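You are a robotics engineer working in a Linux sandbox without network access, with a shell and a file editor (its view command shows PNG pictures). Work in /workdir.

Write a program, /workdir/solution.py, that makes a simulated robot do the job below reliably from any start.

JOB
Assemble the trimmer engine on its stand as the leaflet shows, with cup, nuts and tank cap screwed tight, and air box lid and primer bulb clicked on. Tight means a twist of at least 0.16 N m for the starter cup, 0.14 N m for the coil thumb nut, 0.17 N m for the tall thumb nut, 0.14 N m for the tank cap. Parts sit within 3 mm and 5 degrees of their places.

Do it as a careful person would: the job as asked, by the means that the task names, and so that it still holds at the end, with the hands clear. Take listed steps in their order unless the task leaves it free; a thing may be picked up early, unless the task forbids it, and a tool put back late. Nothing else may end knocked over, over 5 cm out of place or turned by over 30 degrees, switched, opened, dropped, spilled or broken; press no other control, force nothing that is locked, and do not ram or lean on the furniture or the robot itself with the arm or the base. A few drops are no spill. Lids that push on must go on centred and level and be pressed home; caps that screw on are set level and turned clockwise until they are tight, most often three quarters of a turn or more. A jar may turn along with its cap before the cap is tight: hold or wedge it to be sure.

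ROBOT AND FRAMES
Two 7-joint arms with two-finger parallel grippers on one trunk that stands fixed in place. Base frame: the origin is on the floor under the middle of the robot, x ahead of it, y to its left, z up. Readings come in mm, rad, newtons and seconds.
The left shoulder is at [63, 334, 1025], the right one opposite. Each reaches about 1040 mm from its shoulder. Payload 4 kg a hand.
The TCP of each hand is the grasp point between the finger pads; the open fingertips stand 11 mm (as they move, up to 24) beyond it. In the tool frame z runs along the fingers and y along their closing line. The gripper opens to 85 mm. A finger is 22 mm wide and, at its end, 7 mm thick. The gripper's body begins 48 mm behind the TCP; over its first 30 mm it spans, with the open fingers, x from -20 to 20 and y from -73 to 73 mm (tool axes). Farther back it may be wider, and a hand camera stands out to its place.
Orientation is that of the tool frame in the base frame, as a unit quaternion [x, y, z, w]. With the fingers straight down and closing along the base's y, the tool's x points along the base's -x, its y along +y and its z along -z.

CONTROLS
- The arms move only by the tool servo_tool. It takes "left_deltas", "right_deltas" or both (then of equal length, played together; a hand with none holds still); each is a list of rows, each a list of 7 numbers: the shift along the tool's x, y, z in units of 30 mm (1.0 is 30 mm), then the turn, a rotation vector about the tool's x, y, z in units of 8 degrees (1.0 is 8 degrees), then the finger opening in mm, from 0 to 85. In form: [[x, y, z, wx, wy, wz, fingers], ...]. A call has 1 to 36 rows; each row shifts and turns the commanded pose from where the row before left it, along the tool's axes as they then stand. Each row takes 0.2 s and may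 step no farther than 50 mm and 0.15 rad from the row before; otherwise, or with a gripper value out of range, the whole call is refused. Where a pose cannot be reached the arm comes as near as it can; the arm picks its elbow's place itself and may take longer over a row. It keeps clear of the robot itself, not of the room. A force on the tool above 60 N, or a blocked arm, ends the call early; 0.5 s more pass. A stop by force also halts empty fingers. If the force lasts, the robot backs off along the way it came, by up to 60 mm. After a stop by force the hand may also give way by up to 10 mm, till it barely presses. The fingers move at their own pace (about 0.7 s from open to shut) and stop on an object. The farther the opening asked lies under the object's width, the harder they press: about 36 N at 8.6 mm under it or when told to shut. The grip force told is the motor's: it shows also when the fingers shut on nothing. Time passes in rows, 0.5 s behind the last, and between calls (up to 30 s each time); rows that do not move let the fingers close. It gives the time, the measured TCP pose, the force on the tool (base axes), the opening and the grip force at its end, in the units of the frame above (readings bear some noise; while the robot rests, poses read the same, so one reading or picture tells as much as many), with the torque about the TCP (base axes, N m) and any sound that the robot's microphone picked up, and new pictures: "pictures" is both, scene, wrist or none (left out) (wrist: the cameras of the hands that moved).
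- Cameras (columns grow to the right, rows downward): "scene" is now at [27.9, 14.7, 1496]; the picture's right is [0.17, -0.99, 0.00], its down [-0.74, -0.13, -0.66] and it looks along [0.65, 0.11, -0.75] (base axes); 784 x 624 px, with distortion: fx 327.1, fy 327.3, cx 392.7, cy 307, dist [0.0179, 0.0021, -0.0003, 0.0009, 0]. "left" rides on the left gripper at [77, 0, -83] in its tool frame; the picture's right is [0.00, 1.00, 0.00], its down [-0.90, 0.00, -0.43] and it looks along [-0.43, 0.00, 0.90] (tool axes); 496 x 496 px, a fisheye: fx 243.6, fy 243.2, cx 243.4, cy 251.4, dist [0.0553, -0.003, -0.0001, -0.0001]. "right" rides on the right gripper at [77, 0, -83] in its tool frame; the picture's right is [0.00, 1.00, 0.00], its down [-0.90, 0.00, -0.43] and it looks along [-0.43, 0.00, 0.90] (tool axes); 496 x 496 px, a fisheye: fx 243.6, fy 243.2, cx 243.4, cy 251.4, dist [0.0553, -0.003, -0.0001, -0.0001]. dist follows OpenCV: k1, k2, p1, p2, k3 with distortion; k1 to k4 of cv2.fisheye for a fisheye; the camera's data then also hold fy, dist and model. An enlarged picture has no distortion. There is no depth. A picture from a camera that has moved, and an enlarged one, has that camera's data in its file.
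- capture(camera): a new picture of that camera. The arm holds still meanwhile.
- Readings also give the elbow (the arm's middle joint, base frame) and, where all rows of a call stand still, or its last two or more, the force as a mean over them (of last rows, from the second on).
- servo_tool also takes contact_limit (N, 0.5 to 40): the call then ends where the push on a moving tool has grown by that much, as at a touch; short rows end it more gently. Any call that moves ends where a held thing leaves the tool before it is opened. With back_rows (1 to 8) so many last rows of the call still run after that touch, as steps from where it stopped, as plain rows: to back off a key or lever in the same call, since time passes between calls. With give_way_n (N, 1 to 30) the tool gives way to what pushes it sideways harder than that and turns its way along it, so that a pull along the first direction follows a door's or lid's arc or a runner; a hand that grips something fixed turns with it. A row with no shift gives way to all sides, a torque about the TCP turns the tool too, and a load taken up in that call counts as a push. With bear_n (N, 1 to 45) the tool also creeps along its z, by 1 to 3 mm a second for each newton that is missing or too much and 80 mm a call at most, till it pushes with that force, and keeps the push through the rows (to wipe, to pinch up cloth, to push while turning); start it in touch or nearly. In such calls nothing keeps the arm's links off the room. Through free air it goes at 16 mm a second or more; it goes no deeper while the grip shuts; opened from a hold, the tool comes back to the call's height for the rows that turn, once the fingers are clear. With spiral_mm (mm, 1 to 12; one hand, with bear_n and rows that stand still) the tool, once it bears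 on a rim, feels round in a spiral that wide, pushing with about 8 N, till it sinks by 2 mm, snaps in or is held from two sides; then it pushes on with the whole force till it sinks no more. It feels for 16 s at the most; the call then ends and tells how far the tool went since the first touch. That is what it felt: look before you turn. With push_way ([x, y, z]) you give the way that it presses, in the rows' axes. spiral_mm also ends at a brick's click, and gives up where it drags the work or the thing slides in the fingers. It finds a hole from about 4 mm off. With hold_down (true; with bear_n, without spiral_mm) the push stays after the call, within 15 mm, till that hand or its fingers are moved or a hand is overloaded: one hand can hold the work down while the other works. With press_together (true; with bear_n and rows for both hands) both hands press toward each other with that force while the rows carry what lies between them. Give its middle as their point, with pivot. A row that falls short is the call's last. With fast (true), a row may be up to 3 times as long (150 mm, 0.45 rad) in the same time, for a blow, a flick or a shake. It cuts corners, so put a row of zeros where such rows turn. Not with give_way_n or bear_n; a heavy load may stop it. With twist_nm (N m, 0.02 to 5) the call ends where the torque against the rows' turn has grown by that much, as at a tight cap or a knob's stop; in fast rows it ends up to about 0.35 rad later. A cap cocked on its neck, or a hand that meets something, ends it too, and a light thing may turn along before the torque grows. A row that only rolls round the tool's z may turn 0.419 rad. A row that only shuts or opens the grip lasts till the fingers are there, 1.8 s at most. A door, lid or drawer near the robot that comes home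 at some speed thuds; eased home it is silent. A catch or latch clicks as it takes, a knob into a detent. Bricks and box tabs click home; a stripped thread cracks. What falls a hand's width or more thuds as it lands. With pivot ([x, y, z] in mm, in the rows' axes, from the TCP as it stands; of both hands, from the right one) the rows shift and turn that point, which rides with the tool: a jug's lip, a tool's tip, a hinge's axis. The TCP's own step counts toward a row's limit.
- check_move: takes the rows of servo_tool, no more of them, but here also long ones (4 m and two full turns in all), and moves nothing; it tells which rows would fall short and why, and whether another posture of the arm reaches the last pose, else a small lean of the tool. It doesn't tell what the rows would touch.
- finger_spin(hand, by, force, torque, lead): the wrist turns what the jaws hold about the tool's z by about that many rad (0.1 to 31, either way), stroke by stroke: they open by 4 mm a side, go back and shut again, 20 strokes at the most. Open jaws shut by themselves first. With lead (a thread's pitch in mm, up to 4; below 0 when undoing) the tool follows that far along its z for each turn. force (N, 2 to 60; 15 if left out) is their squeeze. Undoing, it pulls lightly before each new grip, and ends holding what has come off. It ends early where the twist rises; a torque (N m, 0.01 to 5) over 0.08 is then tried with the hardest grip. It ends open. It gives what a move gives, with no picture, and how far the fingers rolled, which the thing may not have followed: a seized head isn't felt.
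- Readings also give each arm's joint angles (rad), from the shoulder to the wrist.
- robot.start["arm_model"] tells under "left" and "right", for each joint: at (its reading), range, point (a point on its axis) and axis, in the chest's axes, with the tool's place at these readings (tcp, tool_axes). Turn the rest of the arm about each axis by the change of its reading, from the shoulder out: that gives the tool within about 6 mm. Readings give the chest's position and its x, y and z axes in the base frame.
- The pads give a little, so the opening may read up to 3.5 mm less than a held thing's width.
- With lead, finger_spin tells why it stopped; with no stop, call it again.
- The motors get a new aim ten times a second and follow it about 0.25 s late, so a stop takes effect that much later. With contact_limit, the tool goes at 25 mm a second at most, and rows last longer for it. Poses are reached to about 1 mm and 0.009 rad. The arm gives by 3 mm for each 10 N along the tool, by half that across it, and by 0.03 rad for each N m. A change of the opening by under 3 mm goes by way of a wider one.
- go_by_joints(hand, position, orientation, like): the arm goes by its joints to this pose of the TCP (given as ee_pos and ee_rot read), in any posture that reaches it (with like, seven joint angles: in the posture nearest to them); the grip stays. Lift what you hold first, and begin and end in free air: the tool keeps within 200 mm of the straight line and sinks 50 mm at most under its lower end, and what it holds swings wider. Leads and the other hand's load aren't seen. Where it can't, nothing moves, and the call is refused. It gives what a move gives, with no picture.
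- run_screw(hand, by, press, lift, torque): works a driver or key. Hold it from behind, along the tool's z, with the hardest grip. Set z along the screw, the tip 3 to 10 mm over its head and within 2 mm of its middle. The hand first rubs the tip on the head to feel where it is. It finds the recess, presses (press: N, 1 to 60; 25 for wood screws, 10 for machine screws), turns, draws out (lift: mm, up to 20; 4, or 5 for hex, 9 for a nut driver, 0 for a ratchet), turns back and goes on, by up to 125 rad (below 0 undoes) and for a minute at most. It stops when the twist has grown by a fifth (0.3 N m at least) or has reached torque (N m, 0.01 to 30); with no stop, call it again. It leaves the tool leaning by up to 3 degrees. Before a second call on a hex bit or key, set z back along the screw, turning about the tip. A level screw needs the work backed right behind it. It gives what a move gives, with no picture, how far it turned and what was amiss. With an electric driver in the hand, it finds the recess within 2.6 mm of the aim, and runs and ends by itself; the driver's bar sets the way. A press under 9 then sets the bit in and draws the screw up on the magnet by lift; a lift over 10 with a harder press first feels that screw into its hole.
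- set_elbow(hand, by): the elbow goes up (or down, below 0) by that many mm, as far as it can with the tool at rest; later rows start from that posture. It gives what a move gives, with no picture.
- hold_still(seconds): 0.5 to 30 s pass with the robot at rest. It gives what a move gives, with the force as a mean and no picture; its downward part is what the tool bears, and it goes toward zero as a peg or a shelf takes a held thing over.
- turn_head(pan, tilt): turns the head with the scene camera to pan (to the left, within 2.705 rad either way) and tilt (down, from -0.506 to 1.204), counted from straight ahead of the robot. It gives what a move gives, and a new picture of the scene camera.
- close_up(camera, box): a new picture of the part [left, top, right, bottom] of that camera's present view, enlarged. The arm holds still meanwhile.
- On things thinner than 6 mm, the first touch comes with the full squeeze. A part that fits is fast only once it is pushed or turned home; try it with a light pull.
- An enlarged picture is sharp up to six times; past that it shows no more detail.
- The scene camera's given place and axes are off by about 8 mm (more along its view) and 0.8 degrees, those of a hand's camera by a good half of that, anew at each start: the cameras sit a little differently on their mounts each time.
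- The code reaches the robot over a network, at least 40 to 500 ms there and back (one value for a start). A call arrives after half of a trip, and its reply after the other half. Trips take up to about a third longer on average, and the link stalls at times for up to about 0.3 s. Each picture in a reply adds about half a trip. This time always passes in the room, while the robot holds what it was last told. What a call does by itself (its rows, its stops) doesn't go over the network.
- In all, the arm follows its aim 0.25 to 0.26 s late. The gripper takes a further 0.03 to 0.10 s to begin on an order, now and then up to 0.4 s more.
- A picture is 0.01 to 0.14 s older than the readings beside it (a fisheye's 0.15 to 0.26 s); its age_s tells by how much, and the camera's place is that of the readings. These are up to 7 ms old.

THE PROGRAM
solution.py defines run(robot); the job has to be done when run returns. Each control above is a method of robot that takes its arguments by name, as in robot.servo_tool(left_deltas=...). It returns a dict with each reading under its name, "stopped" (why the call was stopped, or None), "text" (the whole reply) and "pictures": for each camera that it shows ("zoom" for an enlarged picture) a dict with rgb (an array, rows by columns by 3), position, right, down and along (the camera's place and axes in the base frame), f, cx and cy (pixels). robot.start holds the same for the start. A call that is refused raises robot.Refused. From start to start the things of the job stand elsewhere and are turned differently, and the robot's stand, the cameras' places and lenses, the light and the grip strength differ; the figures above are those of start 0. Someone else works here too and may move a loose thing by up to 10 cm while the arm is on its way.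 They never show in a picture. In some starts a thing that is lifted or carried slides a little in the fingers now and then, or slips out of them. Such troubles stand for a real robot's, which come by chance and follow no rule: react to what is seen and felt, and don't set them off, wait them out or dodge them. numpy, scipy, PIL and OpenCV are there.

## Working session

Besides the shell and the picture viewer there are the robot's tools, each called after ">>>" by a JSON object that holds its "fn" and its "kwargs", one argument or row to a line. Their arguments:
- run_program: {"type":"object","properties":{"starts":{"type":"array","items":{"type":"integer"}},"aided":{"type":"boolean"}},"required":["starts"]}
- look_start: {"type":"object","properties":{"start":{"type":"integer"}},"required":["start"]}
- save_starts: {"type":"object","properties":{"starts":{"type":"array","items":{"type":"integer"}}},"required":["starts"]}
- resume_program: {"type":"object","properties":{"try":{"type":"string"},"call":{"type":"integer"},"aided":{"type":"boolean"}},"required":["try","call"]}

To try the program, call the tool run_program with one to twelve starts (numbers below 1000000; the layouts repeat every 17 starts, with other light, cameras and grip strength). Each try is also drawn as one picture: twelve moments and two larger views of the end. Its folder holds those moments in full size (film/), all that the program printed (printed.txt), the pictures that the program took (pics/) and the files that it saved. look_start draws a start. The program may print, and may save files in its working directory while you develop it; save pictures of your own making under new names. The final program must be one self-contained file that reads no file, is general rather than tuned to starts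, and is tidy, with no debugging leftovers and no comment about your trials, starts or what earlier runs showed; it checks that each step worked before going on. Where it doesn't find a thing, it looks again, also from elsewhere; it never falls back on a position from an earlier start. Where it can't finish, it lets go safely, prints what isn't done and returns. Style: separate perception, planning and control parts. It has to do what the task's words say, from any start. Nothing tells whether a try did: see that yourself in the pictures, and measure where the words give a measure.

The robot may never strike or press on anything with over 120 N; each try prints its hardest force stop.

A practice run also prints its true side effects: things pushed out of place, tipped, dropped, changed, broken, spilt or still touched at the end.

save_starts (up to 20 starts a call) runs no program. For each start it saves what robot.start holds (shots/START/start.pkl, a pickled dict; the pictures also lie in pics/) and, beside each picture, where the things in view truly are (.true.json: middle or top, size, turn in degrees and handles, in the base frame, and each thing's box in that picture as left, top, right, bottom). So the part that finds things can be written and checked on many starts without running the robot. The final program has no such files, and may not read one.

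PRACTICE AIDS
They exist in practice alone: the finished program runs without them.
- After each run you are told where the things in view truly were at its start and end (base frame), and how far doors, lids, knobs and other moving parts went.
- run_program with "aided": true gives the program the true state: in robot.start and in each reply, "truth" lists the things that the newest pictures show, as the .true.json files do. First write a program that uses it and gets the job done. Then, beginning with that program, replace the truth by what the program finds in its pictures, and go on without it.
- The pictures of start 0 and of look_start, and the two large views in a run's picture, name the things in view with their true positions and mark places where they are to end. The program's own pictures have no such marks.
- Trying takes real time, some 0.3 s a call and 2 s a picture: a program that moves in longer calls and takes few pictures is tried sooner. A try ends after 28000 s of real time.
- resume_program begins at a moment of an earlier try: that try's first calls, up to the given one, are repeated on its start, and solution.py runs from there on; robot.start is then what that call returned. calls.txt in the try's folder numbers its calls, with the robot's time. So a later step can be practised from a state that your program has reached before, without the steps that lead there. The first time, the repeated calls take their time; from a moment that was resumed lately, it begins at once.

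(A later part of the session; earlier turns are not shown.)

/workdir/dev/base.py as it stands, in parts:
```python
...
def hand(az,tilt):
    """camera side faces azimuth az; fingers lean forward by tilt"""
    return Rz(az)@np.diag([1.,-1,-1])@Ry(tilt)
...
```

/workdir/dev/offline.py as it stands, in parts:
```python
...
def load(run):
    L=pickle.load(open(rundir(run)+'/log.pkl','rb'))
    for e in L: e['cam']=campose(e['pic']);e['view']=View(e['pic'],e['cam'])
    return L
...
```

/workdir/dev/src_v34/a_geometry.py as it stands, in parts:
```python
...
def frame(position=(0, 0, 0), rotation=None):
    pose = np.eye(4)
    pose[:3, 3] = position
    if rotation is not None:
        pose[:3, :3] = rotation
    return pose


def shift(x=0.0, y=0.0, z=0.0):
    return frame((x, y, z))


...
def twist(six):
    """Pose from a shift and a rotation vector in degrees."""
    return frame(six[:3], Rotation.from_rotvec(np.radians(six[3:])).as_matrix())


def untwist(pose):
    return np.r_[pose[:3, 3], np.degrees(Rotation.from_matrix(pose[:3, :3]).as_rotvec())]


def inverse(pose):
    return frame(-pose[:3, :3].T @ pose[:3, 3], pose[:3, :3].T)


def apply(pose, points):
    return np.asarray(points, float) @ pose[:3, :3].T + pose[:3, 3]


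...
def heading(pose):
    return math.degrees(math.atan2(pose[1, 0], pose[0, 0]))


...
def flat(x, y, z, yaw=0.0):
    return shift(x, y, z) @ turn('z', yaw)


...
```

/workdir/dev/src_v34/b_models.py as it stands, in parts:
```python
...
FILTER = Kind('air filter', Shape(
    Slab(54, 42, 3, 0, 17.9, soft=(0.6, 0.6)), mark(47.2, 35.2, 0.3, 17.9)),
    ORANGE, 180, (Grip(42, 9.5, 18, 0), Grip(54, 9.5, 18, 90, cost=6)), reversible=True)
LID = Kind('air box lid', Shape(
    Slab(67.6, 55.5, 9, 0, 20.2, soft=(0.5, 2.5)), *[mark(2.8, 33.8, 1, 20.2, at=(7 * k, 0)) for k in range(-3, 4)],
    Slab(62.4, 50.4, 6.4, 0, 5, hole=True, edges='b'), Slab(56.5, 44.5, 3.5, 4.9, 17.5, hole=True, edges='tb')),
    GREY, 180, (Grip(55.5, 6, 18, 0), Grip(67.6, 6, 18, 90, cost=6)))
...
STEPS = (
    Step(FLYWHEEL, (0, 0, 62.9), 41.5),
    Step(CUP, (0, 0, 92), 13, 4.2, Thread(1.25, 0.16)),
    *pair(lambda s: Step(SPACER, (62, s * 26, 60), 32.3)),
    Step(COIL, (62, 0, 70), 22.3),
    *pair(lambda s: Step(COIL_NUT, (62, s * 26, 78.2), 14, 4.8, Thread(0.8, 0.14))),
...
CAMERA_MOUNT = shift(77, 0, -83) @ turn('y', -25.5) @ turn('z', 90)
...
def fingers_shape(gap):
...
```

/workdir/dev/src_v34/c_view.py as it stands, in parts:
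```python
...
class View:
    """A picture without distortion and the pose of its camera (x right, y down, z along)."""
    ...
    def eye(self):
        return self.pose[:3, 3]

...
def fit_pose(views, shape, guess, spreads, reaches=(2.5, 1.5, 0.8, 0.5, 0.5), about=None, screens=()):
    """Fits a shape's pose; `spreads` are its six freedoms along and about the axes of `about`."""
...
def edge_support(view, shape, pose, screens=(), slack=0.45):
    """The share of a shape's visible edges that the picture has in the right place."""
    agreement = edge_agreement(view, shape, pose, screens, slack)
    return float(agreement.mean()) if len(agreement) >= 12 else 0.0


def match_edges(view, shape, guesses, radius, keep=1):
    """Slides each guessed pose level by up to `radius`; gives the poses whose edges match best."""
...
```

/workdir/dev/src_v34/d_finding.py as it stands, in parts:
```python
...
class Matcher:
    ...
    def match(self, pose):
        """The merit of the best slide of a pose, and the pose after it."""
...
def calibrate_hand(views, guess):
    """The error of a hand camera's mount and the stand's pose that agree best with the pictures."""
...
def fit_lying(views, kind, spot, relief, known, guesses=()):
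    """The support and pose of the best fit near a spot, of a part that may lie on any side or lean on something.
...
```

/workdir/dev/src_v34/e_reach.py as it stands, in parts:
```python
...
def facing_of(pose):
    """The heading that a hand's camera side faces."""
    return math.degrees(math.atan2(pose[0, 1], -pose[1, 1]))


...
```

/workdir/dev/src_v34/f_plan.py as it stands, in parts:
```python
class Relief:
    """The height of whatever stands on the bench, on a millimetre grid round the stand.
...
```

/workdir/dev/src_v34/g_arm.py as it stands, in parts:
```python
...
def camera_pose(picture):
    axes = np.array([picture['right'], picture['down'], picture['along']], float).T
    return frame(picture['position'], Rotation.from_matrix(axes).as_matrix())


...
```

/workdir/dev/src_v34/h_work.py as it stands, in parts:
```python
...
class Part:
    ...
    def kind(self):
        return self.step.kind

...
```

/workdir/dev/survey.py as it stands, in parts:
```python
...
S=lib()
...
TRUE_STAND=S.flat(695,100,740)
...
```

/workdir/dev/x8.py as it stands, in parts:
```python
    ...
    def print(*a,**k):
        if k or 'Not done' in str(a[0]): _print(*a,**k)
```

View /workdir/dev/m.png

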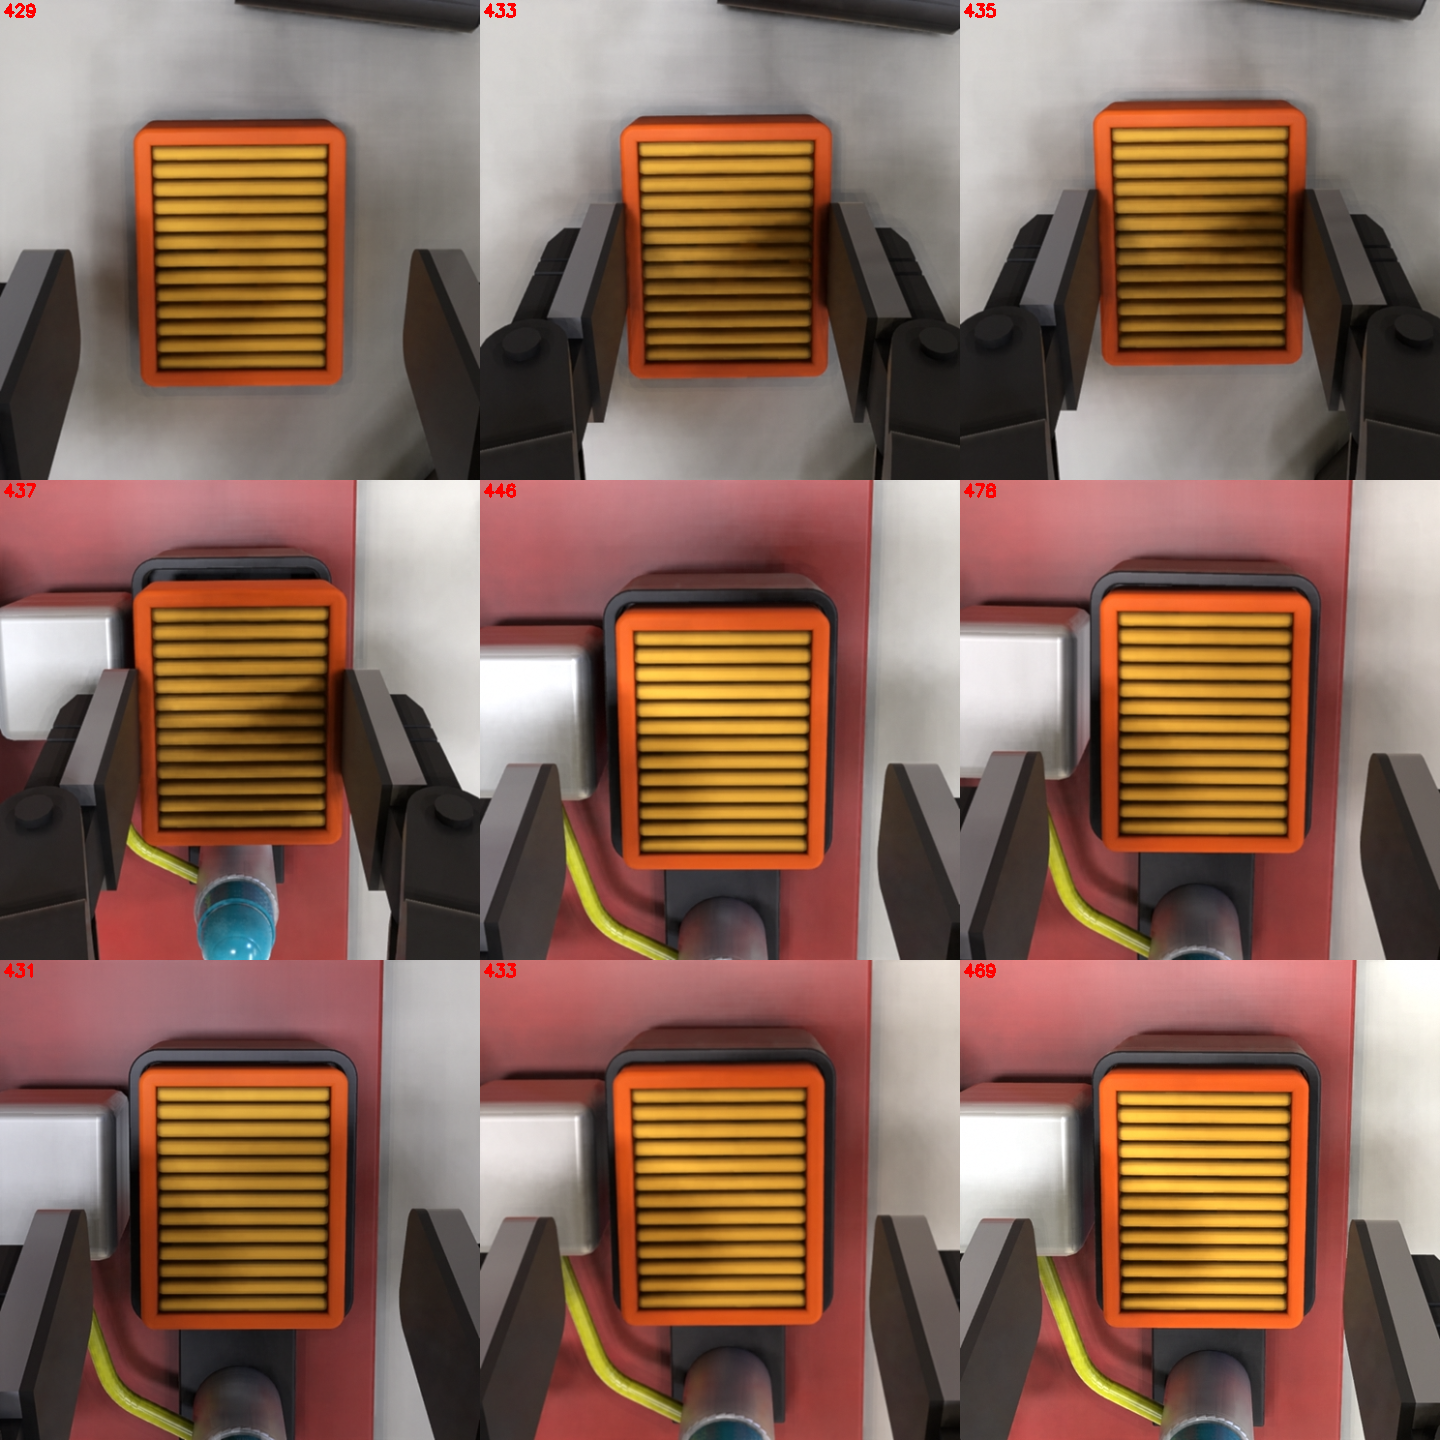

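```bash
cd /workdir/runs; ls -d */notes.txt | wc -l; python3 - <<'E'
import glob,re,collections
st=collections.defaultdict(list)
for f in sorted(glob.glob('/workdir/runs/0[23]*/notes.txt')):
    cur=None
    for l in open(f):
        m=re.match(r'\d+: #### (\d+) (.*?) (Placing|Carrying|Pushing|Pressing|Screwing) (\w+)',l)
        if m:
            cur=[f.split('/')[3],m.group(4)] if m.group(3)=='Placing' else None
            if cur: st[int(m.group(1)),m.group(2)].append(cur)
        elif cur is not None and re.match(r'\d+: (aimed|lowered|SPIRAL|inspected)',l): cur.append(l.strip())
for k,v in sorted(st.items()):
    v=[c for c in v if any('lowered' in x for x in c)]
    print(k,len(v),'spiral',sum(any('SPIRAL' in x for x in c) for c in v),'two',sum(sum('SPIRAL' in x for x in c)>1 for c in v))
for k in [k for k in st if k[0] in(8,)]:
    for c in st[k]:
        if len(c)>2: print(c[0],c[1][0],' | '.join(re.sub(r'^\d+: ','',x).split(' F ')[0].replace(' at','') for x in c[3:]))
E
```

```text
65
(0, 'flywheel') 34 spiral 1 two 0
(1, 'starter cup') 31 spiral 4 two 0
(2, 'coil spacer') 19 spiral 0 two 0
(3, 'coil spacer') 13 spiral 2 two 0
(4, 'ignition coil') 12 spiral 1 two 0
(5, 'coil thumb nut') 12 spiral 0 two 0
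(6, 'coil thumb nut') 10 spiral 0 two 0
(7, 'primer bulb') 23 spiral 3 two 1
(8, 'air filter') 22 spiral 7 two 0
(9, 'air box lid') 21 spiral 10 two 0
(10, 'tank mount') 19 spiral 4 two 0
(11, 'tank mount') 21 spiral 9 two 0
(12, 'fuel tank') 12 spiral 3 two 0
(13, 'tank cap') 11 spiral 0 two 0
(14, 'fan cover') 11 spiral 2 two 0
(15, 'pull starter') 10 spiral 0 two 0
(16, 'tall thumb nut') 10 spiral 2 two 0
(17, 'tall thumb nut') 9 spiral 0 two 0
027_start18 l lowered [-0.57 0.88 6.4 0.16 0.60 -0.08] | SPIRAL [-0.47 0.61 -0.66 0.05 0.60 -0.06] | inspected [-0.03 0.25 0.10 -0.40 0.13 0.10] [1.0 1.0 0.99 0.73]
027_start19 r lowered [-1.0 -0.04 -0.25 -0.19 0.07 -0.27] | inspected [-0.28 -0.05 -0.19 0.01 -0.38 -0.22] [0.97 0.97 0.55 0.54]
027_start20 r lowered [-0.33 -0.21 6.6 0.20 0.19 -0.34] | SPIRAL [-0.26 0.01 0.30 -0.60 -0.26 0.35] | inspected [-0.07 -0.03 0.15 0.17 0.14 0.16] [0.99 0.99 0.99 0.77]
027_start21 r lowered [0.59 -0.11 0.19 0.23 -0.25 0.15] | inspected [-0.19 -0.26 0.41 0.35 -0.03 0.14] [0.93 0.93 0.93 0.93]
027_start22 r lowered [-0.08 -0.15 6.3 0.28 0.04 -0.38] | SPIRAL [-0.55 -0.23 -0.22 -0.11 0.15 -0.80] | inspected [-0.46 -0.01 0.02 0.10 -0.25 -0.64] [0.97 0.98 0.97 0.63]
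027_start23 r lowered [-0.12 -0.32 -0.03 0.04 -0.03 -0.03] | inspected [-0.60 0.03 -0.31 0.09 0.08 0.01] [0.92 0.92 0.92 0.65]
030_start30 l lowered [0.64 -0.24 1.0 0.25 -0.27 0.16] | inspected [-0.23 -0.34 -0.32 0.47 0.08 0.01] [0.99 1.0 0.99 0.64]
030_start31 r lowered [0.39 0.82 7.0 0.18 -0.77 -0.35] | SPIRAL [0.39 0.34 0.29 -0.27 -0.43 -0.41] | inspected [-0.26 0.44 0.04 -0.49 -0.12 -0.42] [0.91 0.91 0.91 0.68]
030_start32 r lowered [-2.3 -1.1 7.7 0.14 0.42 0.26] | SPIRAL [-0.27 -0.24 0.30 0.51 0.31 0.44] | inspected [0.31 -0.23 -0.19 0.12 -0.01 0.28] [0.98 0.98 0.98 0.49]
030_start34 r lowered [-0.92 0.54 -0.29 0.06 -0.15 -0.10] | inspected [-0.30 -0.01 -0.43 -0.00 -0.38 -0.10] [0.96 0.96 0.66 0.61]
030_start35 l lowered [1.1 0.54 7.9 0.29 -0.41 0.36] | SPIRAL [-0.28 -0.06 0.70 0.31 -0.30 0.25] | inspected [-0.49 0.02 0.42 0.05 -0.25 0.08] [0.99 0.99 1.0 0.65]
030_start36 l lowered [-0.09 -0.04 -0.08 -0.28 -0.19 -0.08] | inspected [-0.20 0.05 0.02 -0.02 0.45 -0.11] [0.96 0.96 0.95 0.75]
030_start37 l lowered [-0.20 -0.19 -0.03 0.18 0.38 -0.03] | inspected [-0.37 -0.11 0.76 0.24 -0.34 -0.00] [0.99 0.99 0.99 0.99]
031_start18 l lowered [0.53 0.76 -0.54 0.15 0.03 -0.21] | inspected [0.38 0.35 0.37 -0.57 0.13 -0.01] [1.0 1.0 1.0 0.72]
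031_start24 r lowered [0.26 -0.23 -0.24 0.11 0.03 0.09] | inspected [0.15 -0.58 -0.18 0.50 -0.07 -0.02] [0.95 0.95 0.95 0.48]
031_start38 r lowered [0.08 -0.15 0.13 -0.07 0.26 0.11] | inspected [0.59 -0.05 0.14 0.05 -0.19 0.11] [0.98 0.98 0.99 0.73]
031_start39 r lowered [0.47 0.76 -0.01 -0.34 0.06 -0.20] | inspected [-0.24 0.36 -0.19 -0.28 0.02 -0.20] [0.95 0.95 0.96 0.53]
031_start41 r lowered [0.46 0.05 -1.2 -0.27 0.09 0.20] | inspected [0.37 -0.00 0.85 -0.10 0.15 0.15] [0.94 0.94 0.94 0.64]
031_start42 r lowered [-0.45 0.00 -0.09 0.13 0.02 -0.33] | inspected [-0.16 -0.24 0.10 0.17 -0.37 -0.24] [0.95 0.95 0.95 0.54]
031_start43 l lowered [0.33 0.07 -0.59 0.18 0.14 0.19] | inspected [-0.05 0.10 -0.64 -0.04 0.08 -0.06] [0.94 0.94 0.94 0.56]
033_start51 r lowered [0.06 0.08 7.2 0.67 -0.38 -0.13] | SPIRAL [-0.48 -0.42 -0.26 0.25 0.19 0.39] | inspected [-0.55 -0.04 0.22 0.08 -0.52 0.38] [0.92 0.92 0.92 0.56]
033_start52 l lowered [0.61 -0.19 0.56 -0.35 -0.04 0.12] | inspected [-0.02 0.08 -0.37 -0.01 0.26 0.17] [1.0 0.99 0.99 1.0]
```

>>> {"fn": "save_starts", "kwargs": {
  "starts": [55,56,57,58,59]
}}

```text
shots/55: start.pkl, pics/000_scene.true.json, pics/000_right.true.json, pics/000_left.true.json
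shots/56: start.pkl, pics/000_scene.true.json, pics/000_right.true.json, pics/000_left.true.json
shots/57: start.pkl, pics/000_scene.true.json, pics/000_right.true.json, pics/000_left.true.json
shots/58: start.pkl, pics/000_scene.true.json, pics/000_right.true.json, pics/000_left.true.json
shots/59: start.pkl, pics/000_scene.true.json, pics/000_right.true.json, pics/000_left.true.json
```

```bash
cd /workdir/dev/src; sed -n 95,215p c_view.py; sed -n 236,322p d_finding.py
```

```text
    def silhouette(self, things, grow=0, floor=0.0):
        """The pixels that shapes at their poses cover, with all that lies under `floor` raised to it."""
        mask = np.zeros(self.rgb.shape[:2], np.uint8)
        for shape, pose in things:
            for hull in shape.hulls:
                corners = self.project(np.maximum(apply(pose, hull), (-np.inf, -np.inf, floor)))
                cv2.fillConvexPoly(mask, cv2.convexHull(np.clip(corners, -5000, 5000).round().astype(np.int32)), 1)
        return cv2.dilate(mask, np.ones((2 * grow + 1, 2 * grow + 1))) > 0

    def unscreened(self, points, screens):
        """Which points no other thing hides."""
        seen = np.ones(len(points), bool)
        for shape, pose in screens:
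            back = inverse(pose)
            seen[seen] = ~shape.hides(apply(back, points[seen]), apply(back, self.eye), margin=0.4)
        return seen

    def edges_of(self, shape, pose, screens=(), inside=True):
        """A shape's edge points and tangents, in its own frame, that this picture should show."""
        eye = apply(inverse(pose), self.eye)
        points, tangents, seen = shape.contour(eye)
        placed = apply(pose, points)
        if inside:
            seen &= self.shows(self.project(placed))
        seen[seen] = ~shape.hides(points[seen], eye)
        seen[seen] = self.unscreened(placed[seen], [*self.screens, *screens])
        return points[seen], tangents[seen]


def fit_edges(views, shape, model, spreads, reaches, screens=()):
    """Adjusts numbers until a shape's edges lie on those of the pictures.

    `model(numbers, view)` gives the camera's and the shape's pose; `spreads` says how far each
    number may be from zero, and `reaches` how far (mm) edges are looked for, round by round.
    """
    spreads = np.asarray(spreads, float)
    numbers, free = np.zeros(len(spreads)), np.flatnonzero(spreads)
    given = [view.pose for view in views]
    for reach in reaches:
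        rows, misses, weights, widths = [], [], [], []
        for view, camera in zip(views, given):
            view.pose, pose = model(numbers, camera)
            points, tangents = view.edges_of(shape, pose, screens)
            if len(points) < 6:
                continue
            scale = view.scale(apply(pose, points.mean(axis=0)))
            pixels = view.project(apply(pose, points))
            normals = view.normals(apply(pose, points), tangents @ pose[:3, :3].T)
            width = max(2.0, reach * scale)
            offsets, strengths = view.edges_near(pixels, normals, width)
            moved = (model(numbers + 1e-3 * np.eye(len(numbers))[k], camera) for k in free)
            rows.append(np.stack([((view.project(apply(p, points), c) - pixels) * normals).sum(axis=1) / 1e-3
                                  for c, p in moved], axis=1))
            misses.append(offsets)
            weights.append(np.sqrt(np.minimum(strengths / 10, 1)) / max(1.0, 0.35 * scale))
            widths.append(np.full(len(points), 0.3 * width))
        if not rows:
            break
        rows, misses, weights, widths = np.vstack(rows), *map(np.concatenate, (misses, weights, widths))
        step = np.zeros(len(free))
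        for _ in range(8):
            trust = weights / np.sqrt(1 + ((rows @ step - misses) / widths) ** 2)
            step = np.linalg.lstsq(np.vstack([rows * trust[:, None], np.diag(1 / spreads[free])]),
                                   np.r_[misses * trust, -numbers[free] / spreads[free]], rcond=None)[0]
        numbers[free] += step
    for view, camera in zip(views, given):
        view.pose = camera
    return numbers


def fit_pose(views, shape, guess, spreads, reaches=(2.5, 1.5, 0.8, 0.5, 0.5), about=None, screens=()):
    """Fits a shape's pose; `spreads` are its six freedoms along and about the axes of `about`."""
    about = guess if about is None else about
    rest = inverse(about) @ guess
    numbers = fit_edges(views, shape, lambda six, camera: (camera, about @ twist(six) @ rest),
                        spreads, reaches, screens)
    return about @ twist(numbers) @ rest


def edge_agreement(view, shape, pose, screens=(), slack=0.45):
    """For each visible edge point of a shape, how well the picture has it in the right place (0 to 1)."""
    points, tangents = view.edges_of(shape, pose, screens)
    if len(points) == 0:
        return np.zeros(0)
    points, tangents = apply(pose, points), tangents @ pose[:3, :3].T
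    slack = max(1.0, slack * view.scale(points.mean(axis=0)))
    offsets, strengths = view.edges_near(view.project(points), view.normals(points, tangents), 1.5 * slack)
    return (np.abs(offsets) < slack) * np.minimum(strengths / 4, 1)


def edge_support(view, shape, pose, screens=(), slack=0.45):
    """The share of a shape's visible edges that the picture has in the right place."""
    agreement = edge_agreement(view, shape, pose, screens, slack)
    return float(agreement.mean()) if len(agreement) >= 12 else 0.0


def match_edges(view, shape, guesses, radius, keep=1):
    """Slides each guessed pose level by up to `radius`; gives the poses whose edges match best."""
    middle = apply(guesses[0], shape.middle)
    small = view.reduced((0.3 + 18 / shape.size) / view.scale(middle))
    span = int(radius * small.scale(middle)) + 1
    border = span + int(2 * shape.size * small.scale(middle))
    maps = np.pad(small.edge_maps, ((0, 0), (border, border), (border, border)), constant_values=0.1)
    results = []
    for guess in guesses:
        points, tangents = small.edges_of(shape, guess, inside=False)
        points, tangents = apply(guess, points), tangents @ guess[:3, :3].T
        normals = small.normals(points, tangents)
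        bins = np.round(np.arctan2(normals[:, 1], normals[:, 0]) * 8 / math.pi).astype(int) % 8
        corners = np.round(small.project(points)).astype(int) + border - span
        usable = np.all((corners >= 0) & (corners + 2 * span < maps.shape[:0:-1]), axis=1)
        if usable.sum() < 12:
            continue
        total = sum(maps[k, v:v + 2 * span + 1, u:u + 2 * span + 1]
                    for k, (u, v) in zip(bins[usable], corners[usable])) / usable.sum()
        _, best, _, place = cv2.minMaxLoc(total)
        centre = points.mean(axis=0)
        moved = small.on_level(small.project(centre) + place - span, centre[2])
        results.append((best, frame(moved - centre) @ guess))
    return [pose for _, pose in sorted(results, key=lambda result: -result[0])[:keep]]
            if not wanted:
                break
    return poses


def intrusion(shape, pose, known, level):
    """The share of a shape that would lie within the bench or the known things."""
    body = apply(pose, shape.body[::1 + len(shape.body) // 600])
    inside = body[:, 2] < level - 1.5
    for other, at in known:
        if other.distance(apply(inverse(at) @ pose, [shape.middle]))[0] < shape.size:
            inside |= other.distance(apply(inverse(at), body)) < -1.5
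    return inside.mean()


def fit_lying(views, kind, spot, relief, known, guesses=()):
    """The support and pose of the best fit near a spot, of a part that may lie on any side or lean on something.

    Of the fits, the one that explains the most edges is taken; `guesses` are further poses to try.
    """
    shape, fits = kind.shape, [(-math.inf, 0.0, None)]

    def fit(pose, spreads, doubt):
        pose = fit_pose(views, shape, pose, spreads, (4, 2.5, 1.5, 0.8, 0.6), frame(apply(pose, shape.middle)), known)
        agreement = np.concatenate([edge_agreement(view, shape, pose, known, 0.6) for view in views])
        pose = relief.settled(shape, pose)
        agreement = agreement * max(0.0, 1 - 3 * intrusion(shape, pose, known, relief.level))
        if len(agreement) >= 12 * len(views):
            fits.append(((agreement - doubt).sum(), agreement.mean(), pose))

    for rest, floor in product(kind.rests, relief.floors(spot, shape.size)):
        turned = [flat(*spot[:2], floor, yaw) @ rest for yaw in kind.headings(rest)]
        for pose in match_edges(views[0], shape, turned, 10 + 0.6 * shape.size, keep=2):
            fit(pose, (3, 3, 0, 0, 0, 8), 0.5)
    for pose in guesses:
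        fit(pose, (1, 1, 3, 2, 2, 8), 0.52)
    if len(views) > 1 and max(fits, key=first)[1] < 0.93:
        for pose in match_any_attitude(views, kind, spot):
            fit(pose, (3, 3, 4, 8, 8, 8), 0.56)
    return max(fits, key=first)[1:]


def new_spots(changes, kind, relief):
    """Points where something like a part has turned up, be it behind or on top of other things; the likeliest first."""
    over = 0.4 * kind.shape.height
    found = [(merit * share, relief.meet(change.view.eye, spot + beyond * UP, over + raised))
             for change in changes for merit, spot in change.spots(kind, 3)
             for beyond, raised, share in ((0, 0, 1), (9, 0, 0.5), (0, kind.shape.size, 0.4))]
    return [spot for _, spot in sorted(found, key=first, reverse=True)]


def likely_spots(views, kind, relief, known, fixtures):
    """Points where the views may show a part, however it lies and whatever it lies on; the likeliest first."""
    found = []
    for view in views:
        search = Search(view, relief.level, known)
        for masks in (known, [thing for thing in known if thing[0] not in fixtures]):
            for _, spot in search.spots(kind, 3, masks):
                spot = relief.meet(view.eye, spot, 0.4 * kind.shape.height)
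                _, pose = fit_lying([search.view], kind, spot, relief, known)
                if pose is not None:
                    found.append((search.quality(kind, pose, known), apply(pose, kind.shape.middle)))
    return [spot for quality, spot in sorted(found, key=first, reverse=True) if quality > 0.4]


def distinct(spots, apart):
    """Those of the spots that lie apart from all before them."""
    seen = []
    for spot in spots:
        if all(np.linalg.norm(spot - other) > apart for other in seen):
            seen.append(spot)
            yield spot


def still_there(views, kind, pose, others):
    """Whether any of the views shows a part within a few mm of a pose."""
    middle = apply(pose, kind.shape.middle)
    fits = ((view, fit_pose([view], kind.shape, pose, (2, 2, 0, 0, 0, 2), (2.5, 1.5, 1), frame(middle), others))
            for view in views if view.shows(view.project(middle)))
    return any(edge_support(view, kind.shape, fit, others) > 0.5 for view, fit in fits)


def height_on_pin(kind, pose, seat):
    """How far over its seat a part is, if it is centred, level and rightly turned there; else infinity."""
    offset = inverse(seat) @ pose
    turned = abs(wrap(heading(offset), kind.period)) if kind.period else 0.0
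    return offset[2, 3] if math.hypot(*offset[:2, 3]) < 2.8 and lean(offset) < 5 and turned < 5 else math.inf
```

```bash
cd /workdir/dev; grep -n "S *=" survey.py; cat > clean.py <<'E'
"""helpers to rebuild calibrated hand views of a run made with the clean build"""
from survey import *
import os
from scipy.spatial.transform import Rotation
class Run:
    def __init__(s,name):
        s.dir='/workdir/runs/'+name; s.start=pickle.load(open('/workdir/shots/%s/start.pkl'%name.split('start')[1],'rb'))
        s.off={}; s.err={k:np.eye(4) for k in('left','right')}
        for side in s.err:
            pose=S.frame(s.start[side+'_ee_pos'],Rotation.from_quat(s.start[side+'_ee_rot']).as_matrix())
            s.off[side]=S.frame((pose@S.CAMERA_MOUNT)[:3,3]-s.start['pictures'][side]['position'])
        s.ids=sorted(int(os.path.basename(p).split('_')[0]) for p in glob.glob(s.dir+'/pics/*_zoom.png'))
        s.hand=[k for k in s.ids if s.meta(k)['position'][2]<1400]
        st=[]
        for side,ids in (('left',s.hand[:4]),('right',s.hand[4:8])):
            e,stand=S.calibrate_hand([s.view(k,side) for k in ids],TRUE_STAND); s.err[side]=e; st.append(stand)
        s.stands=st; s.stand=st[0]@S.twist(S.untwist(S.inverse(st[0])@st[1])/2)
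    def meta(s,k): return json.load(open(s.dir+'/pics/%03d_zoom.json'%k))
    def tool(s,k,side): return s.off[side]@S.camera_pose(s.meta(k))@S.inverse(S.CAMERA_MOUNT)
    def view(s,k,side,gap=85):
        p=s.meta(k); p['rgb']=cv2.imread(s.dir+'/pics/%03d_zoom.png'%k)[...,::-1].copy(); t=s.tool(k,side)
        return S.View(p,t@S.CAMERA_MOUNT@s.err[side],[(S.fingers_shape(round(gap)),t)])
E
cat > t.py <<'E'
from clean import *
for name,k in (('035_start59',446),('035_start55',478),('035_start56',431),('035_start57',433),('035_start58',469)):
    r=Run(name); print(name,[s[:3,3] for s in r.stands],[round(S.heading(s),2) for s in r.stands])
    seat=r.stand@S.shift(*S.STEPS[8].seat); sh=S.FILTER.shape; o=[(S.STAND,r.stand)]
    for side in('left','right'):
        v=r.view(k,side,49)
        for sp in ((0.3,0.3,2,0.7,0.7,2),(2,2,3,6,6,4)):
            p=S.fit_pose([v],sh,seat,sp,screens=o); print('  ',side,S.untwist(S.inverse(seat)@p),round(S.edge_support(v,sh,p,o),2),round(S.edge_support(v,sh,p,o,0.2),2))
E
python3 t.py
```

```text
21:S=lib()
31:KINDS=[S.FLYWHEEL,S.CUP,S.SPACER,S.COIL,S.COIL_NUT,S.BULB,S.FILTER,S.LID,S.MOUNT,S.TANK,S.CAP,S.COVER,S.STARTER,S.TALL_NUT]
32:NAMES={'finned flywheel':S.FLYWHEEL,'pleated filter':S.FILTER,**{k.name:k for k in KINDS}}
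035_start59 [array([695.84,  99.81, 739.38]), array([697.01,  99.72, 740.5 ])] [-0.08, 0.13]
   left [-0.59 -0.38 -4.    0.38 -0.56 -0.5 ] 0.95 0.91
   left [-0.87 -0.49 -4.35  0.01 -0.01 -0.5 ] 0.95 0.93
   right [ 0.16 -0.6   0.68  0.67  0.15 -0.1 ] 0.94 0.93
   right [ 0.18 -0.71  0.71  0.27  0.09 -0.08] 0.95 0.93
035_start55 [array([694.74,  99.72, 739.59]), array([694.76,  99.5 , 739.63])] [0.41, 0.14]
   left [-0.04 -0.26  1.26  0.33  0.24 -0.45] 0.7 0.47
   left [ 0.01 -0.47  1.39 -0.32  0.27 -0.52] 0.72 0.49
   right [-0.69 -0.54  0.56  0.67 -0.26  0.56] 0.99 0.93
   right [-0.92 -0.67  0.3   0.25  0.26  0.6 ] 0.99 0.97
035_start56 [array([694.18, 100.17, 738.92]), array([694.69, 100.33, 740.34])] [0.25, -0.1]
   left [ 0.08  0.89 -2.35 -1.2   0.26  0.3 ] 0.76 0.61
   left [-0.45  1.26 -2.54  0.08  1.81  0.25] 0.77 0.67
   right [ 0.1   0.17  0.94 -0.13  0.46 -0.07] 1.0 0.99
   right [ 0.08  0.24  0.96  0.11  0.59 -0.09] 1.0 0.99
035_start57 [array([694.74, 100.05, 739.4 ]), array([694.8 , 100.21, 739.37])] [-0.09, -0.23]
   left [-0.47  0.41 -0.19 -0.6  -0.46  0.98] 0.4 0.35
   left [-2.67 -0.4  -3.53 -1.62  4.2   1.27] 0.5 0.4
   right [ 0.31  0.4  -0.02 -0.33  0.36  0.06] 0.97 0.95
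   right [0.45 0.5  0.16 0.   0.1  0.03] 0.98 0.94
035_start58 [array([694.83,  99.99, 739.87]), array([695.4 , 100.21, 739.25])] [0.14, 0.01]
   left [-0.19  0.24 -1.69 -0.29 -0.67 -0.29] 0.49 0.43
   left [ 0.21  0.4  -1.04 -0.08 -1.59 -0.26] 0.5 0.45
   right [-0.24  0.14 -0.34 -0.05  0.04  0.02] 0.99 0.98
   right [-0.36  0.2  -0.46  0.14  0.32  0.01] 0.99 0.98
```

```bash
cd /workdir/dev; sed -n 60,120p harness.py; sed -n 1,110p src/d_finding.py; grep -n -A32 "^STAND" src/b_models.py
```

```text
def _truth():
    t=Spy.truth
    return t.get('things',t) if isinstance(t,dict) else t
def dump(tag,views,known,**k):
    t=_truth()
    if t and 'kind' in k:
        key=k['kind'].split()[-1]
        note('   truth',[(np.round(x['centre']).astype(int).tolist(),x.get('tilt')) for x in t if x['name'].split()[-1]==key and (key!='nut' or x['name']==k['kind'])])
    pickle.dump(dict(views=[_pack(v) for v in views],known=[(_names[id(s)],p) for s,p in known],truth=t,**k),open('%s%04d.pkl'%(tag,Spy.count),'wb'))
_likely=likely_spots
def likely_spots(views,kind,relief,known,fixtures):
    t0=_time.time(); r=_likely(views,kind,relief,known,fixtures)
    note('spots',np.round(r),'%.0fs'%(_time.time()-t0)); dump('wide',views,known,kind=kind.name); return r
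_complete=complete
def complete(place,part):
    try:
        _complete(place,part); return True
    except Exception:
        note('CRASH',traceback.format_exc())
        for arm in place.arms.values():
            arm.set_opening(arm.gap+10); arm.follow([shift(z=50)@arm.pose])
    part.done=True
    return True
def resume(robot,run,name):
    Spy.robot=robot
    place=load_state(run,name)
    for arm in place.arms.values(): arm.read(robot.start)
    return place
_run=run
def run(robot):
    Spy.robot=robot
    _run(Spy())


@lru_cache(maxsize=None)
def sketch(shape, way):
    """Some edge points and tangents that a shape shows from a direction, and the share of its edges that shows."""
    eye = shape.middle + 260 * unit(np.array(way, float))
    points, tangents, seen = shape.contour(eye)
    seen[seen] = ~shape.hides(points[seen], eye)
    step = 1 + seen.sum() // 150
    return points[seen][::step], tangents[seen][::step], seen.sum() / len(seen)


class Matcher:
    """Matches a shape's edges in several views at once, so reduced that its radius spans `detail` pixels.
    A pose is slid by up to `span` pixels any way."""

    def __init__(self, views, shape, spot, detail, span):
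        self.shape, self.layers, scale = shape, [], detail / shape.size
        grid = np.indices((2 * span + 1,) * 3).reshape(3, -1).T - span
        self.slides = grid[np.linalg.norm(grid, axis=1) <= span] / scale
        for view in views:
            small = view.reduced(scale / view.scale(spot))
            offsets = np.round(small.project(spot + self.slides) - small.project(spot)).astype(int)
            reach = np.abs(offsets).max()
            maps = [cv2.GaussianBlur(cv2.dilate(layer, np.ones((3, 3))), (0, 0), 0.8) for layer in small.edge_maps]
            maps = np.pad(maps, ((0, 0), *[(2 * reach + 1,) * 2] * 2), constant_values=0.2)
            windows = np.lib.stride_tricks.sliding_window_view(maps, (2 * reach + 1,) * 2, axis=(1, 2))
            self.layers.append((small, windows, reach, offsets + reach))

    def match(self, pose):
        """The merit of the best slide of a pose, and the pose after it."""
        merit = 0
        for view, windows, reach, cells in self.layers:
            way = unit(apply(inverse(pose), view.eye) - self.shape.middle)
            points, tangents, share = sketch(self.shape, tuple(np.round(6 * way).astype(int)))
            points = apply(pose, points)
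            normals = view.normals(points, tangents @ pose[:3, :3].T)
            bins = np.round(np.arctan2(normals[:, 1], normals[:, 0]) * 8 / math.pi).astype(int) % 8
            u, v = np.clip(np.round(view.project(points)).astype(int) + reach + 1, 0, view.size + 2 * reach + 1).T
            merit += (windows[bins, v, u].mean(axis=0)[cells[:, 1], cells[:, 0]] - 0.25) * math.sqrt(share)
        return merit.max(), frame(self.slides[merit.argmax()]) @ pose


def match_any_attitude(views, kind, spot):
    """The poses round a spot, however the part leans there, whose edges match the views best."""
    shape = kind.shape
    poses = [frame(spot) @ attitude @ shift(*-shape.middle) for attitude in kind.attitudes]
    axes = np.array([axis for axis in product((-1, 0, 1), repeat=3) if sum(map(abs, axis)) != 2])
    for detail, span, wobble, keep in ((16, 18, 0, 80), (22, 4, 7, 40), (32, 4, 4, 16), (44, 4, 2, 5)):
        matcher = Matcher(views, shape, spot, min(detail, 2.2 * shape.size), span)
        turns = [frame(shape.middle) @ twist(np.r_[0, 0, 0, wobble * axis]) @ shift(*-shape.middle)
                 for axis in unit(axes)] if wobble else [np.eye(4)]
        matches = [max((matcher.match(pose @ turned) for turned in turns), key=first) for pose in poses]
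        poses = [pose for _, pose in sorted(matches, key=first, reverse=True)[:keep]]
    return poses


def find_stand(view):
    """The stand's pose from a picture that shows its whole red plate, or None."""
    red, green, blue = cv2.split(view.rgb.astype(np.float32) + 8)
    mask = ((red > 1.6 * green) & (blue > 0.8 * green)).astype(np.uint8)
    count, labels, stats, _ = cv2.connectedComponentsWithStats(mask)
    if count < 2:
        return None
    rows, columns = np.nonzero(labels == 1 + stats[1:, cv2.CC_STAT_AREA].argmax())
    drop = 500.0
    spots = (view.on_level(np.c_[columns, rows], view.eye[2] - drop) - view.eye)[:, :2]
    middle, sides, angle = cv2.minAreaRect(spots.astype(np.float32))
    scale = 2 * (PLATE.core + PLATE.corner).sum() / max(sum(sides), 1)
    plate = flat(*(view.eye + scale * np.r_[middle, -drop]), angle + 90 * (sides[0] > sides[1]))
    poses = [fit_pose([view], STAND, plate @ turn('z', half) @ inverse(PLATE.pose @ shift(z=PLATE.top)),
                      (10, 10, 20, 0, 0, 3), (8, 5, 3, 2, 1.5, 1)) for half in (0, 180)]
    best = max(poses, key=lambda pose: edge_support(view, STAND, pose))
    return best if edge_support(view, STAND, best) > 0.5 else None


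def calibrate_hand(views, guess):
    """The error of a hand camera's mount and the stand's pose that agree best with the pictures."""
    guess = match_edges(views[0], STAND, [shift(z=z) @ guess for z in range(-36, 37, 9)], 45)[0]

    def model(numbers, camera):
        return camera @ twist(numbers[:6]), guess @ flat(*numbers[6:])

    numbers = fit_edges(views, STAND, model, (5, 5, 7, 0.5, 0.5, 0.5, 10, 10, 20, 2), (8, 5, 3, 2, 1.2, 0.8, 0.5, 0.5))
    return model(numbers, np.eye(4))


def calibrate_head(view, seen, stand):
    """The error of the scene camera's pose, from where it sees the stand and where that is."""
    rough = inverse(view.pose) @ stand @ inverse(seen) @ view.pose
    numbers = fit_edges([view], STAND, lambda six, camera: (camera @ rough @ twist(six), stand),
                        (8, 8, 12, 0.8, 0.8, 0.8), (3, 2, 1.2, 1, 1))
    return rough @ twist(numbers)


def find_leaflet(view, stand):
    """The pose of the board that carries the leaflet, or None."""
    poses = []
    for y in (-150, 0, 150):
        guesses = [stand @ flat(240, y, 0, yaw) for yaw in range(-24, 25, 3)]
        poses += [fit_pose([view], LEAFLET, pose, (20, 20, 0, 0, 0, 5), (15, 10, 6, 3, 2))
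                  for pose in match_edges(view, LEAFLET, guesses, 130, keep=2)]
    best = max(poses, key=lambda pose: edge_support(view, LEAFLET, pose, slack=2.5), default=None)
    return best if best is not None and edge_support(view, LEAFLET, best, slack=2.5) > 0.5 else None


def likeness(shades, colour):
    spread = 0.08 + 0.2 * math.hypot(*colour[1:])
    return np.exp(-0.5 * (((shades - np.float32(colour)) / np.float32((0.3, spread, spread))) ** 2).sum(axis=-1))

14:STAND = Shape(
15-    PLATE,
16-    *[rod(6.8, 0, 8.2, at=(47.5 + a * 107.2, 5 + b * 149.9), edges='t') for a in (1, -1) for b in (1, -1)],
17-    rod(76, 7, 55, edges=''),
18-    rod(112.7, DECK, 60, soft=(0, 0.5), edges='t'),
19-    Slab(97.3, 94.6, 14, DECK, 60, at=(48.65, 0), soft=(0, 0.5), edges='t'),
20-    Slab(20, 148, 10, DECK, 60, edges=''),
21-    rod(37.9, 59, 60.6, edges='t'),
22-    *[rod(7.6, 59, 60.9, at=(a * 21.2, b * 30.8), edges='t') for a in (1, -1) for b in (1, -1)],
23-    rod(19.2, 59, 62.7, edges='t'),
24-    rod(12, 59, 91.1, soft=(0, 1), edges='s'),
25-    rod(8, 90, 104.2, soft=(0, 1.2), edges=''),
26-    *pair(lambda s: rod(5, 59, 92.3, at=(62, s * 26), soft=(0, 1), edges='s')),
27-    *pair(lambda s: rod(12, 59, 108.7, at=(0, s * 64), soft=(0, 0.8), edges='s')),
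28-    *pair(lambda s: rod(6, 108, 130.5, at=(0, s * 64), soft=(0, 1), edges='')),
29-    Slab(44, 60, 2, 7, 62, at=(120.5, 0), edges=''),
30-    Slab(60, 14, 5, 26, 42, at=(145, 0), edges=''),
31-    Slab(58, 46, 6, 7, 50, at=(66, 62), edges=''),
32-    Slab(35.3, 33.2, 3, 25, 50.6, at=(65.4, -70.5), soft=(2, 2), edges='t'),
33-    Slab(60.8, 48.8, 5, 7, 54.2, at=(66, -116), soft=(0, 0.5), edges='t'),
34-    Slab(55.1, 43.3, 3, 46.2, 54.3, at=(66, -116), hole=True, edges=''),
35-    Slab(60, 28, 1, 7, 12, at=(10, -116), edges=''),
36-    Slab(40, 5, 2, 24, 33, at=(30, -77), pose=turn('z', 15), edges=''),
37-    Slab(30, 5, 2, 24, 33, at=(6, -95), pose=turn('z', 70), edges=''),
38-    rod(23.4, 7, 46.3, at=(-4, -116), soft=(0, 0.6), edges='ts'),
39-    rod(7.7, 46, 53.3, at=(-4, -116), soft=(0, 1.5), edges='ts'),
40-    Slab(135.5, 26.4, 2, 7, 20, at=(20, 121.7), soft=(0, 0.8), edges='t'),
41-    Slab(24, 80, 2, 7, 18, at=(0, 75), edges=''),
42-    *pair(lambda s: rod(6, 19, 35.8, at=(20 + s * 54, 121.7), soft=(0, 1.2), edges='s')),
43-    spacing=4)
44-
45-LEAFLET = Shape(Slab(302, 421, 0.5, -2, 0, pose=turn('y', -59.5) @ shift(151), edges='t'),
46-                Slab(150, 421, 0.5, 0, 3, at=(75, 0), edges=''), spacing=10)
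```

```bash
cd /workdir/dev; cat > t.py <<'E'
from clean import *
r=Run('035_start59'); print({k:S.untwist(e) for k,e in r.err.items()})
o=[(S.STAND,r.stand)]
for i,ks,gap in ((8,(433,435,437),42),(9,(457,459,461),55)):
    sh=S.STEPS[i].kind.shape; seat=r.stand@S.shift(*S.STEPS[i].seat)
    v=r.view(ks[0],'right',gap); t=r.tool(ks[0],'right')
    g=S.flat(*t[:2,3],r.stand[2,3],S.facing_of(t))
    g=S.match_edges(v,sh,[g],10)[0]
    p=S.fit_pose([v],sh,g,(2,2,0,0,0,4)); print('rest',p[:3,3],S.heading(p),S.edge_support(v,sh,p))
    q=S.fit_pose([v],sh,p,(2,2,3,4,4,4)); print(' free',S.untwist(S.inverse(p)@q),S.edge_support(v,sh,q))
    hold=S.inverse(t)@p
    for k in ks[1:]:
        v=r.view(k,'right',gap); c=r.tool(k,'right')@hold; q=S.fit_pose([v],sh,c,(2,2,3,4,4,4))
        st=S.fit_pose([v],S.STAND,r.stand,(2,2,2,0,0,1),screens=[(sh,c)])
        print(k,'carried',S.untwist(S.inverse(seat)@c),'free',S.untwist(S.inverse(c)@q),round(S.edge_support(v,sh,q),2),'stand',S.untwist(S.inverse(r.stand)@st))
for k in (446,471,490,494):
    print(k,'tool',S.untwist(S.inverse(seat)@r.tool(k,'right')@hold))
sh=S.LID.shape
vs=[r.view(k,'right') for k in (477,479,481)]
rel=S.Relief(o,r.stand)
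s,p=S.fit_lying(vs,S.LID,S.apply(seat,sh.middle),rel.undercut,o,[S.shift(8,-9,z)@seat for z in (0,4,8,12)]); print(s,S.untwist(S.inverse(seat)@p))
E
python3 t.py
```

```text
{'left': array([-0.71,  5.44,  2.2 , -0.22, -0.05,  0.48]), 'right': array([-0.07,  6.89, -1.98, -0.26, -0.33, -0.01])}
rest [ 685.63 -166.12  739.94] 11.98818985855088 1.0
 free [-0.04  0.04  0.66  0.23  0.58 -0.02] 0.9937106966972351
435 carried [ -76.63 -149.79  -37.4     0.09    0.01   11.98] free [-0.01  0.05  0.66  0.24  0.44 -0.07] 1.0 stand [0. 0. 0. 0. 0. 0.]
437 carried [-0.78 -2.26 20.13 -0.09  0.16  0.03] free [ 0.09  0.1   0.81  0.45  0.23 -0.05] 0.96 stand [-0.52 -0.7  -0.35  0.    0.    0.18]
rest [ 629.24 -246.84  739.94] -28.166864378608878 0.9965507984161377
 free [-0.04 -0.03  0.24 -0.07  0.48 -0.  ] 0.9900412559509277
459 carried [-132.75 -230.48  -38.99    0.      0.01  -28.17] free [ 0.35 -0.02  0.76  0.09 -0.13 -0.06] 0.98 stand [0. 0. 0. 0. 0. 0.]
461 carried [-0.67 -0.18 26.12 -0.07  0.02 -0.09] free [ 0.4  -0.08  0.79 -0.16 -0.22 -0.  ] 1.0 stand [-1.15 -0.27  0.17  0.    0.    0.03]
446 tool [-3.24 -0.42 47.24  0.4   3.43 -0.31]
471 tool [  5.95 -10.27  41.87   0.18  -0.37   0.89]
490 tool [-4.64 -0.27 45.4   0.98  0.45  0.9 ]
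494 tool [ 5.05 -6.46  7.79  0.53 -0.12  0.42]
0.9770936366691384 [ 8.52 -6.75  7.47  0.21  0.06  0.5 ]
```

```bash
cd /workdir/runs; for d in 02[5-9]* 03*; do echo -n "$d:$(ls $d/v*.pkl 2>/dev/null | wc -l) "; done; echo; sed -n 1,30p 031_start41/notes.txt | cut -c1-170 | grep -v travelled; grep -A14 "#### 9 air box lid Placing" 031_start41/notes.txt | grep -v travelled | cut -c1-260; grep -h -A40 "spiral_mm" 031_start41/calls.log | grep -v "^left_\|^right_\|chest\|head pan\|^time" | head -20 | cut -c1-400
```

```text
025_start18:28 025_start19:18 025_start20:18 025_start21:18 025_start22:18 025_start23:20 025_start24:27 025_start25:18 025_start26:18 025_start27:18 025_start28:18 025_start29:18 026_start23:0 027_start18:118 027_start19:198 027_start20:115 027_start21:150 027_start22:161 027_start23:105 028_start18:0 029_start18:54 029_start23:105 030_start30:238 030_start31:228 030_start32:259 030_start33:2 030_start34:251 030_start35:192 030_start36:179 030_start37:220 031_start18:120 031_start24:105 031_start38:246 031_start39:282 031_start40:12 031_start41:247 031_start42:264 031_start43:278 032_start44:0 032_start45:0 032_start46:0 032_start47:0 032_start48:0 033_start49:70 033_start50:72 033_start51:215 033_start52:183 033_start53:84 033_start54:91 035_start55:0 035_start56:0 035_start57:0 035_start58:0 035_start59:0 
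10:    stand [691.4 101.2 732.0]
16:    stand [693.8 97.8 732.7]
20:    stand [695.0 99.0 737.3]
26:    stand [695.3 99.5 739.1]
26: calibrated left [0.85 -4.3 -7.4 0.11 -0.11 -0.14] [695.3 99.5 739.1] 0.17 0.86
31:    stand [695.0 97.1 730.3]
35:    stand [695.5 96.7 730.8]
39:    stand [695.0 100.3 740.6]
45:    stand [695.1 100.0 739.5]
45: calibrated right [-2.0 -0.96 -9.1 0.09 -0.01 -0.03] [695.1 100.0 739.5] 0.34 0.90
51: survey []
51: #### 0 flywheel Placing left tilt 8 8 grip 34 to [695.0 100.0 802.0] 0 from [600.0 342.0 739.0] 0
425: #### 9 air box lid Placing right tilt 16 16 grip 55.50 to [762.0 -16.0 789.0] 0 from [686.0 -239.0 739.0] 0
427: seen [-2.0 -0.09] 0.97
429: down [0.56 0.27 1.6] 
431: seen [-0.09 -0.11] 0.99
431: gripped 55.50 25.10 [0.40 0.63 -1.6 0.32 -0.11 0.16] bias [-0.17 -0.01 0.40 0.00 0.30 0.01]
433: hold [0.03 0.02 -0.01 0.00 -0.09 -0.01] 0.99 55.50
434: DROP air box lid 13/15 [762.0 -16.0 816.0]
436: TROUBLE dropped
436: FIND air box lid
440: survey [('coil thumb nut', None)]
--
518: #### 9 air box lid Placing left tilt 16 16 grip 55.50 to [762.0 -16.0 789.0] 0 from [583.0 358.0 739.0] 0
520: seen [-0.29 -0.11] 0.98
522: down [1.6 -0.22 -0.23] 
524: seen [0.16 -0.27] 0.95
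524: gripped 55.80 24.70 [-1.5 -0.45 0.46 -0.05 0.09 0.16] bias [0.09 0.01 -0.25 0.04 0.24 0.02]
526: hold [0.09 -0.00 -0.15 0.01 -0.20 0.01] 0.94 55.80
528: hold [0.05 -0.06 -0.06 0.01 -0.15 -0.02] 0.98 55.80
530: aimed at [0.24 0.29 17.8 0.05 0.10 0.03] F [-0.02 0.18 0.06] M [0.02 -0.01 -0.02] 55.80 
531: lowered at [-0.51 -0.47 -0.06 -0.06 -0.01 0.02] F [-1.8 0.83 5.7] M [-0.07 -0.05 -0.06] 55.80 heard: snap | stopped in row 7 (left hand): the force on the tool changed by as much as was asked; 's line, as far along as the tool got
534: inspected [-0.58 -0.51 0.42 0.64 -0.27 -0.11] [0.96 0.96 0.95 0.37]
534: RESULT 9 air box lid True 341 s rss 590
538: survey [('coil thumb nut', None)]
#297 servo_tool {'right_deltas': '2 rows', 'bear_n': 10, 'push_way': [-0.40870119180845454, 0.0027682519109238912, 0.912664052428771], 'spiral_mm': 3}
right joints allow a turn about the tool's z of: [2.967, -3.84]
the right tool went since the first touch: [-3.0, -1.9, -1.7]
#298 servo_tool {'right_deltas': '3 rows'}
```

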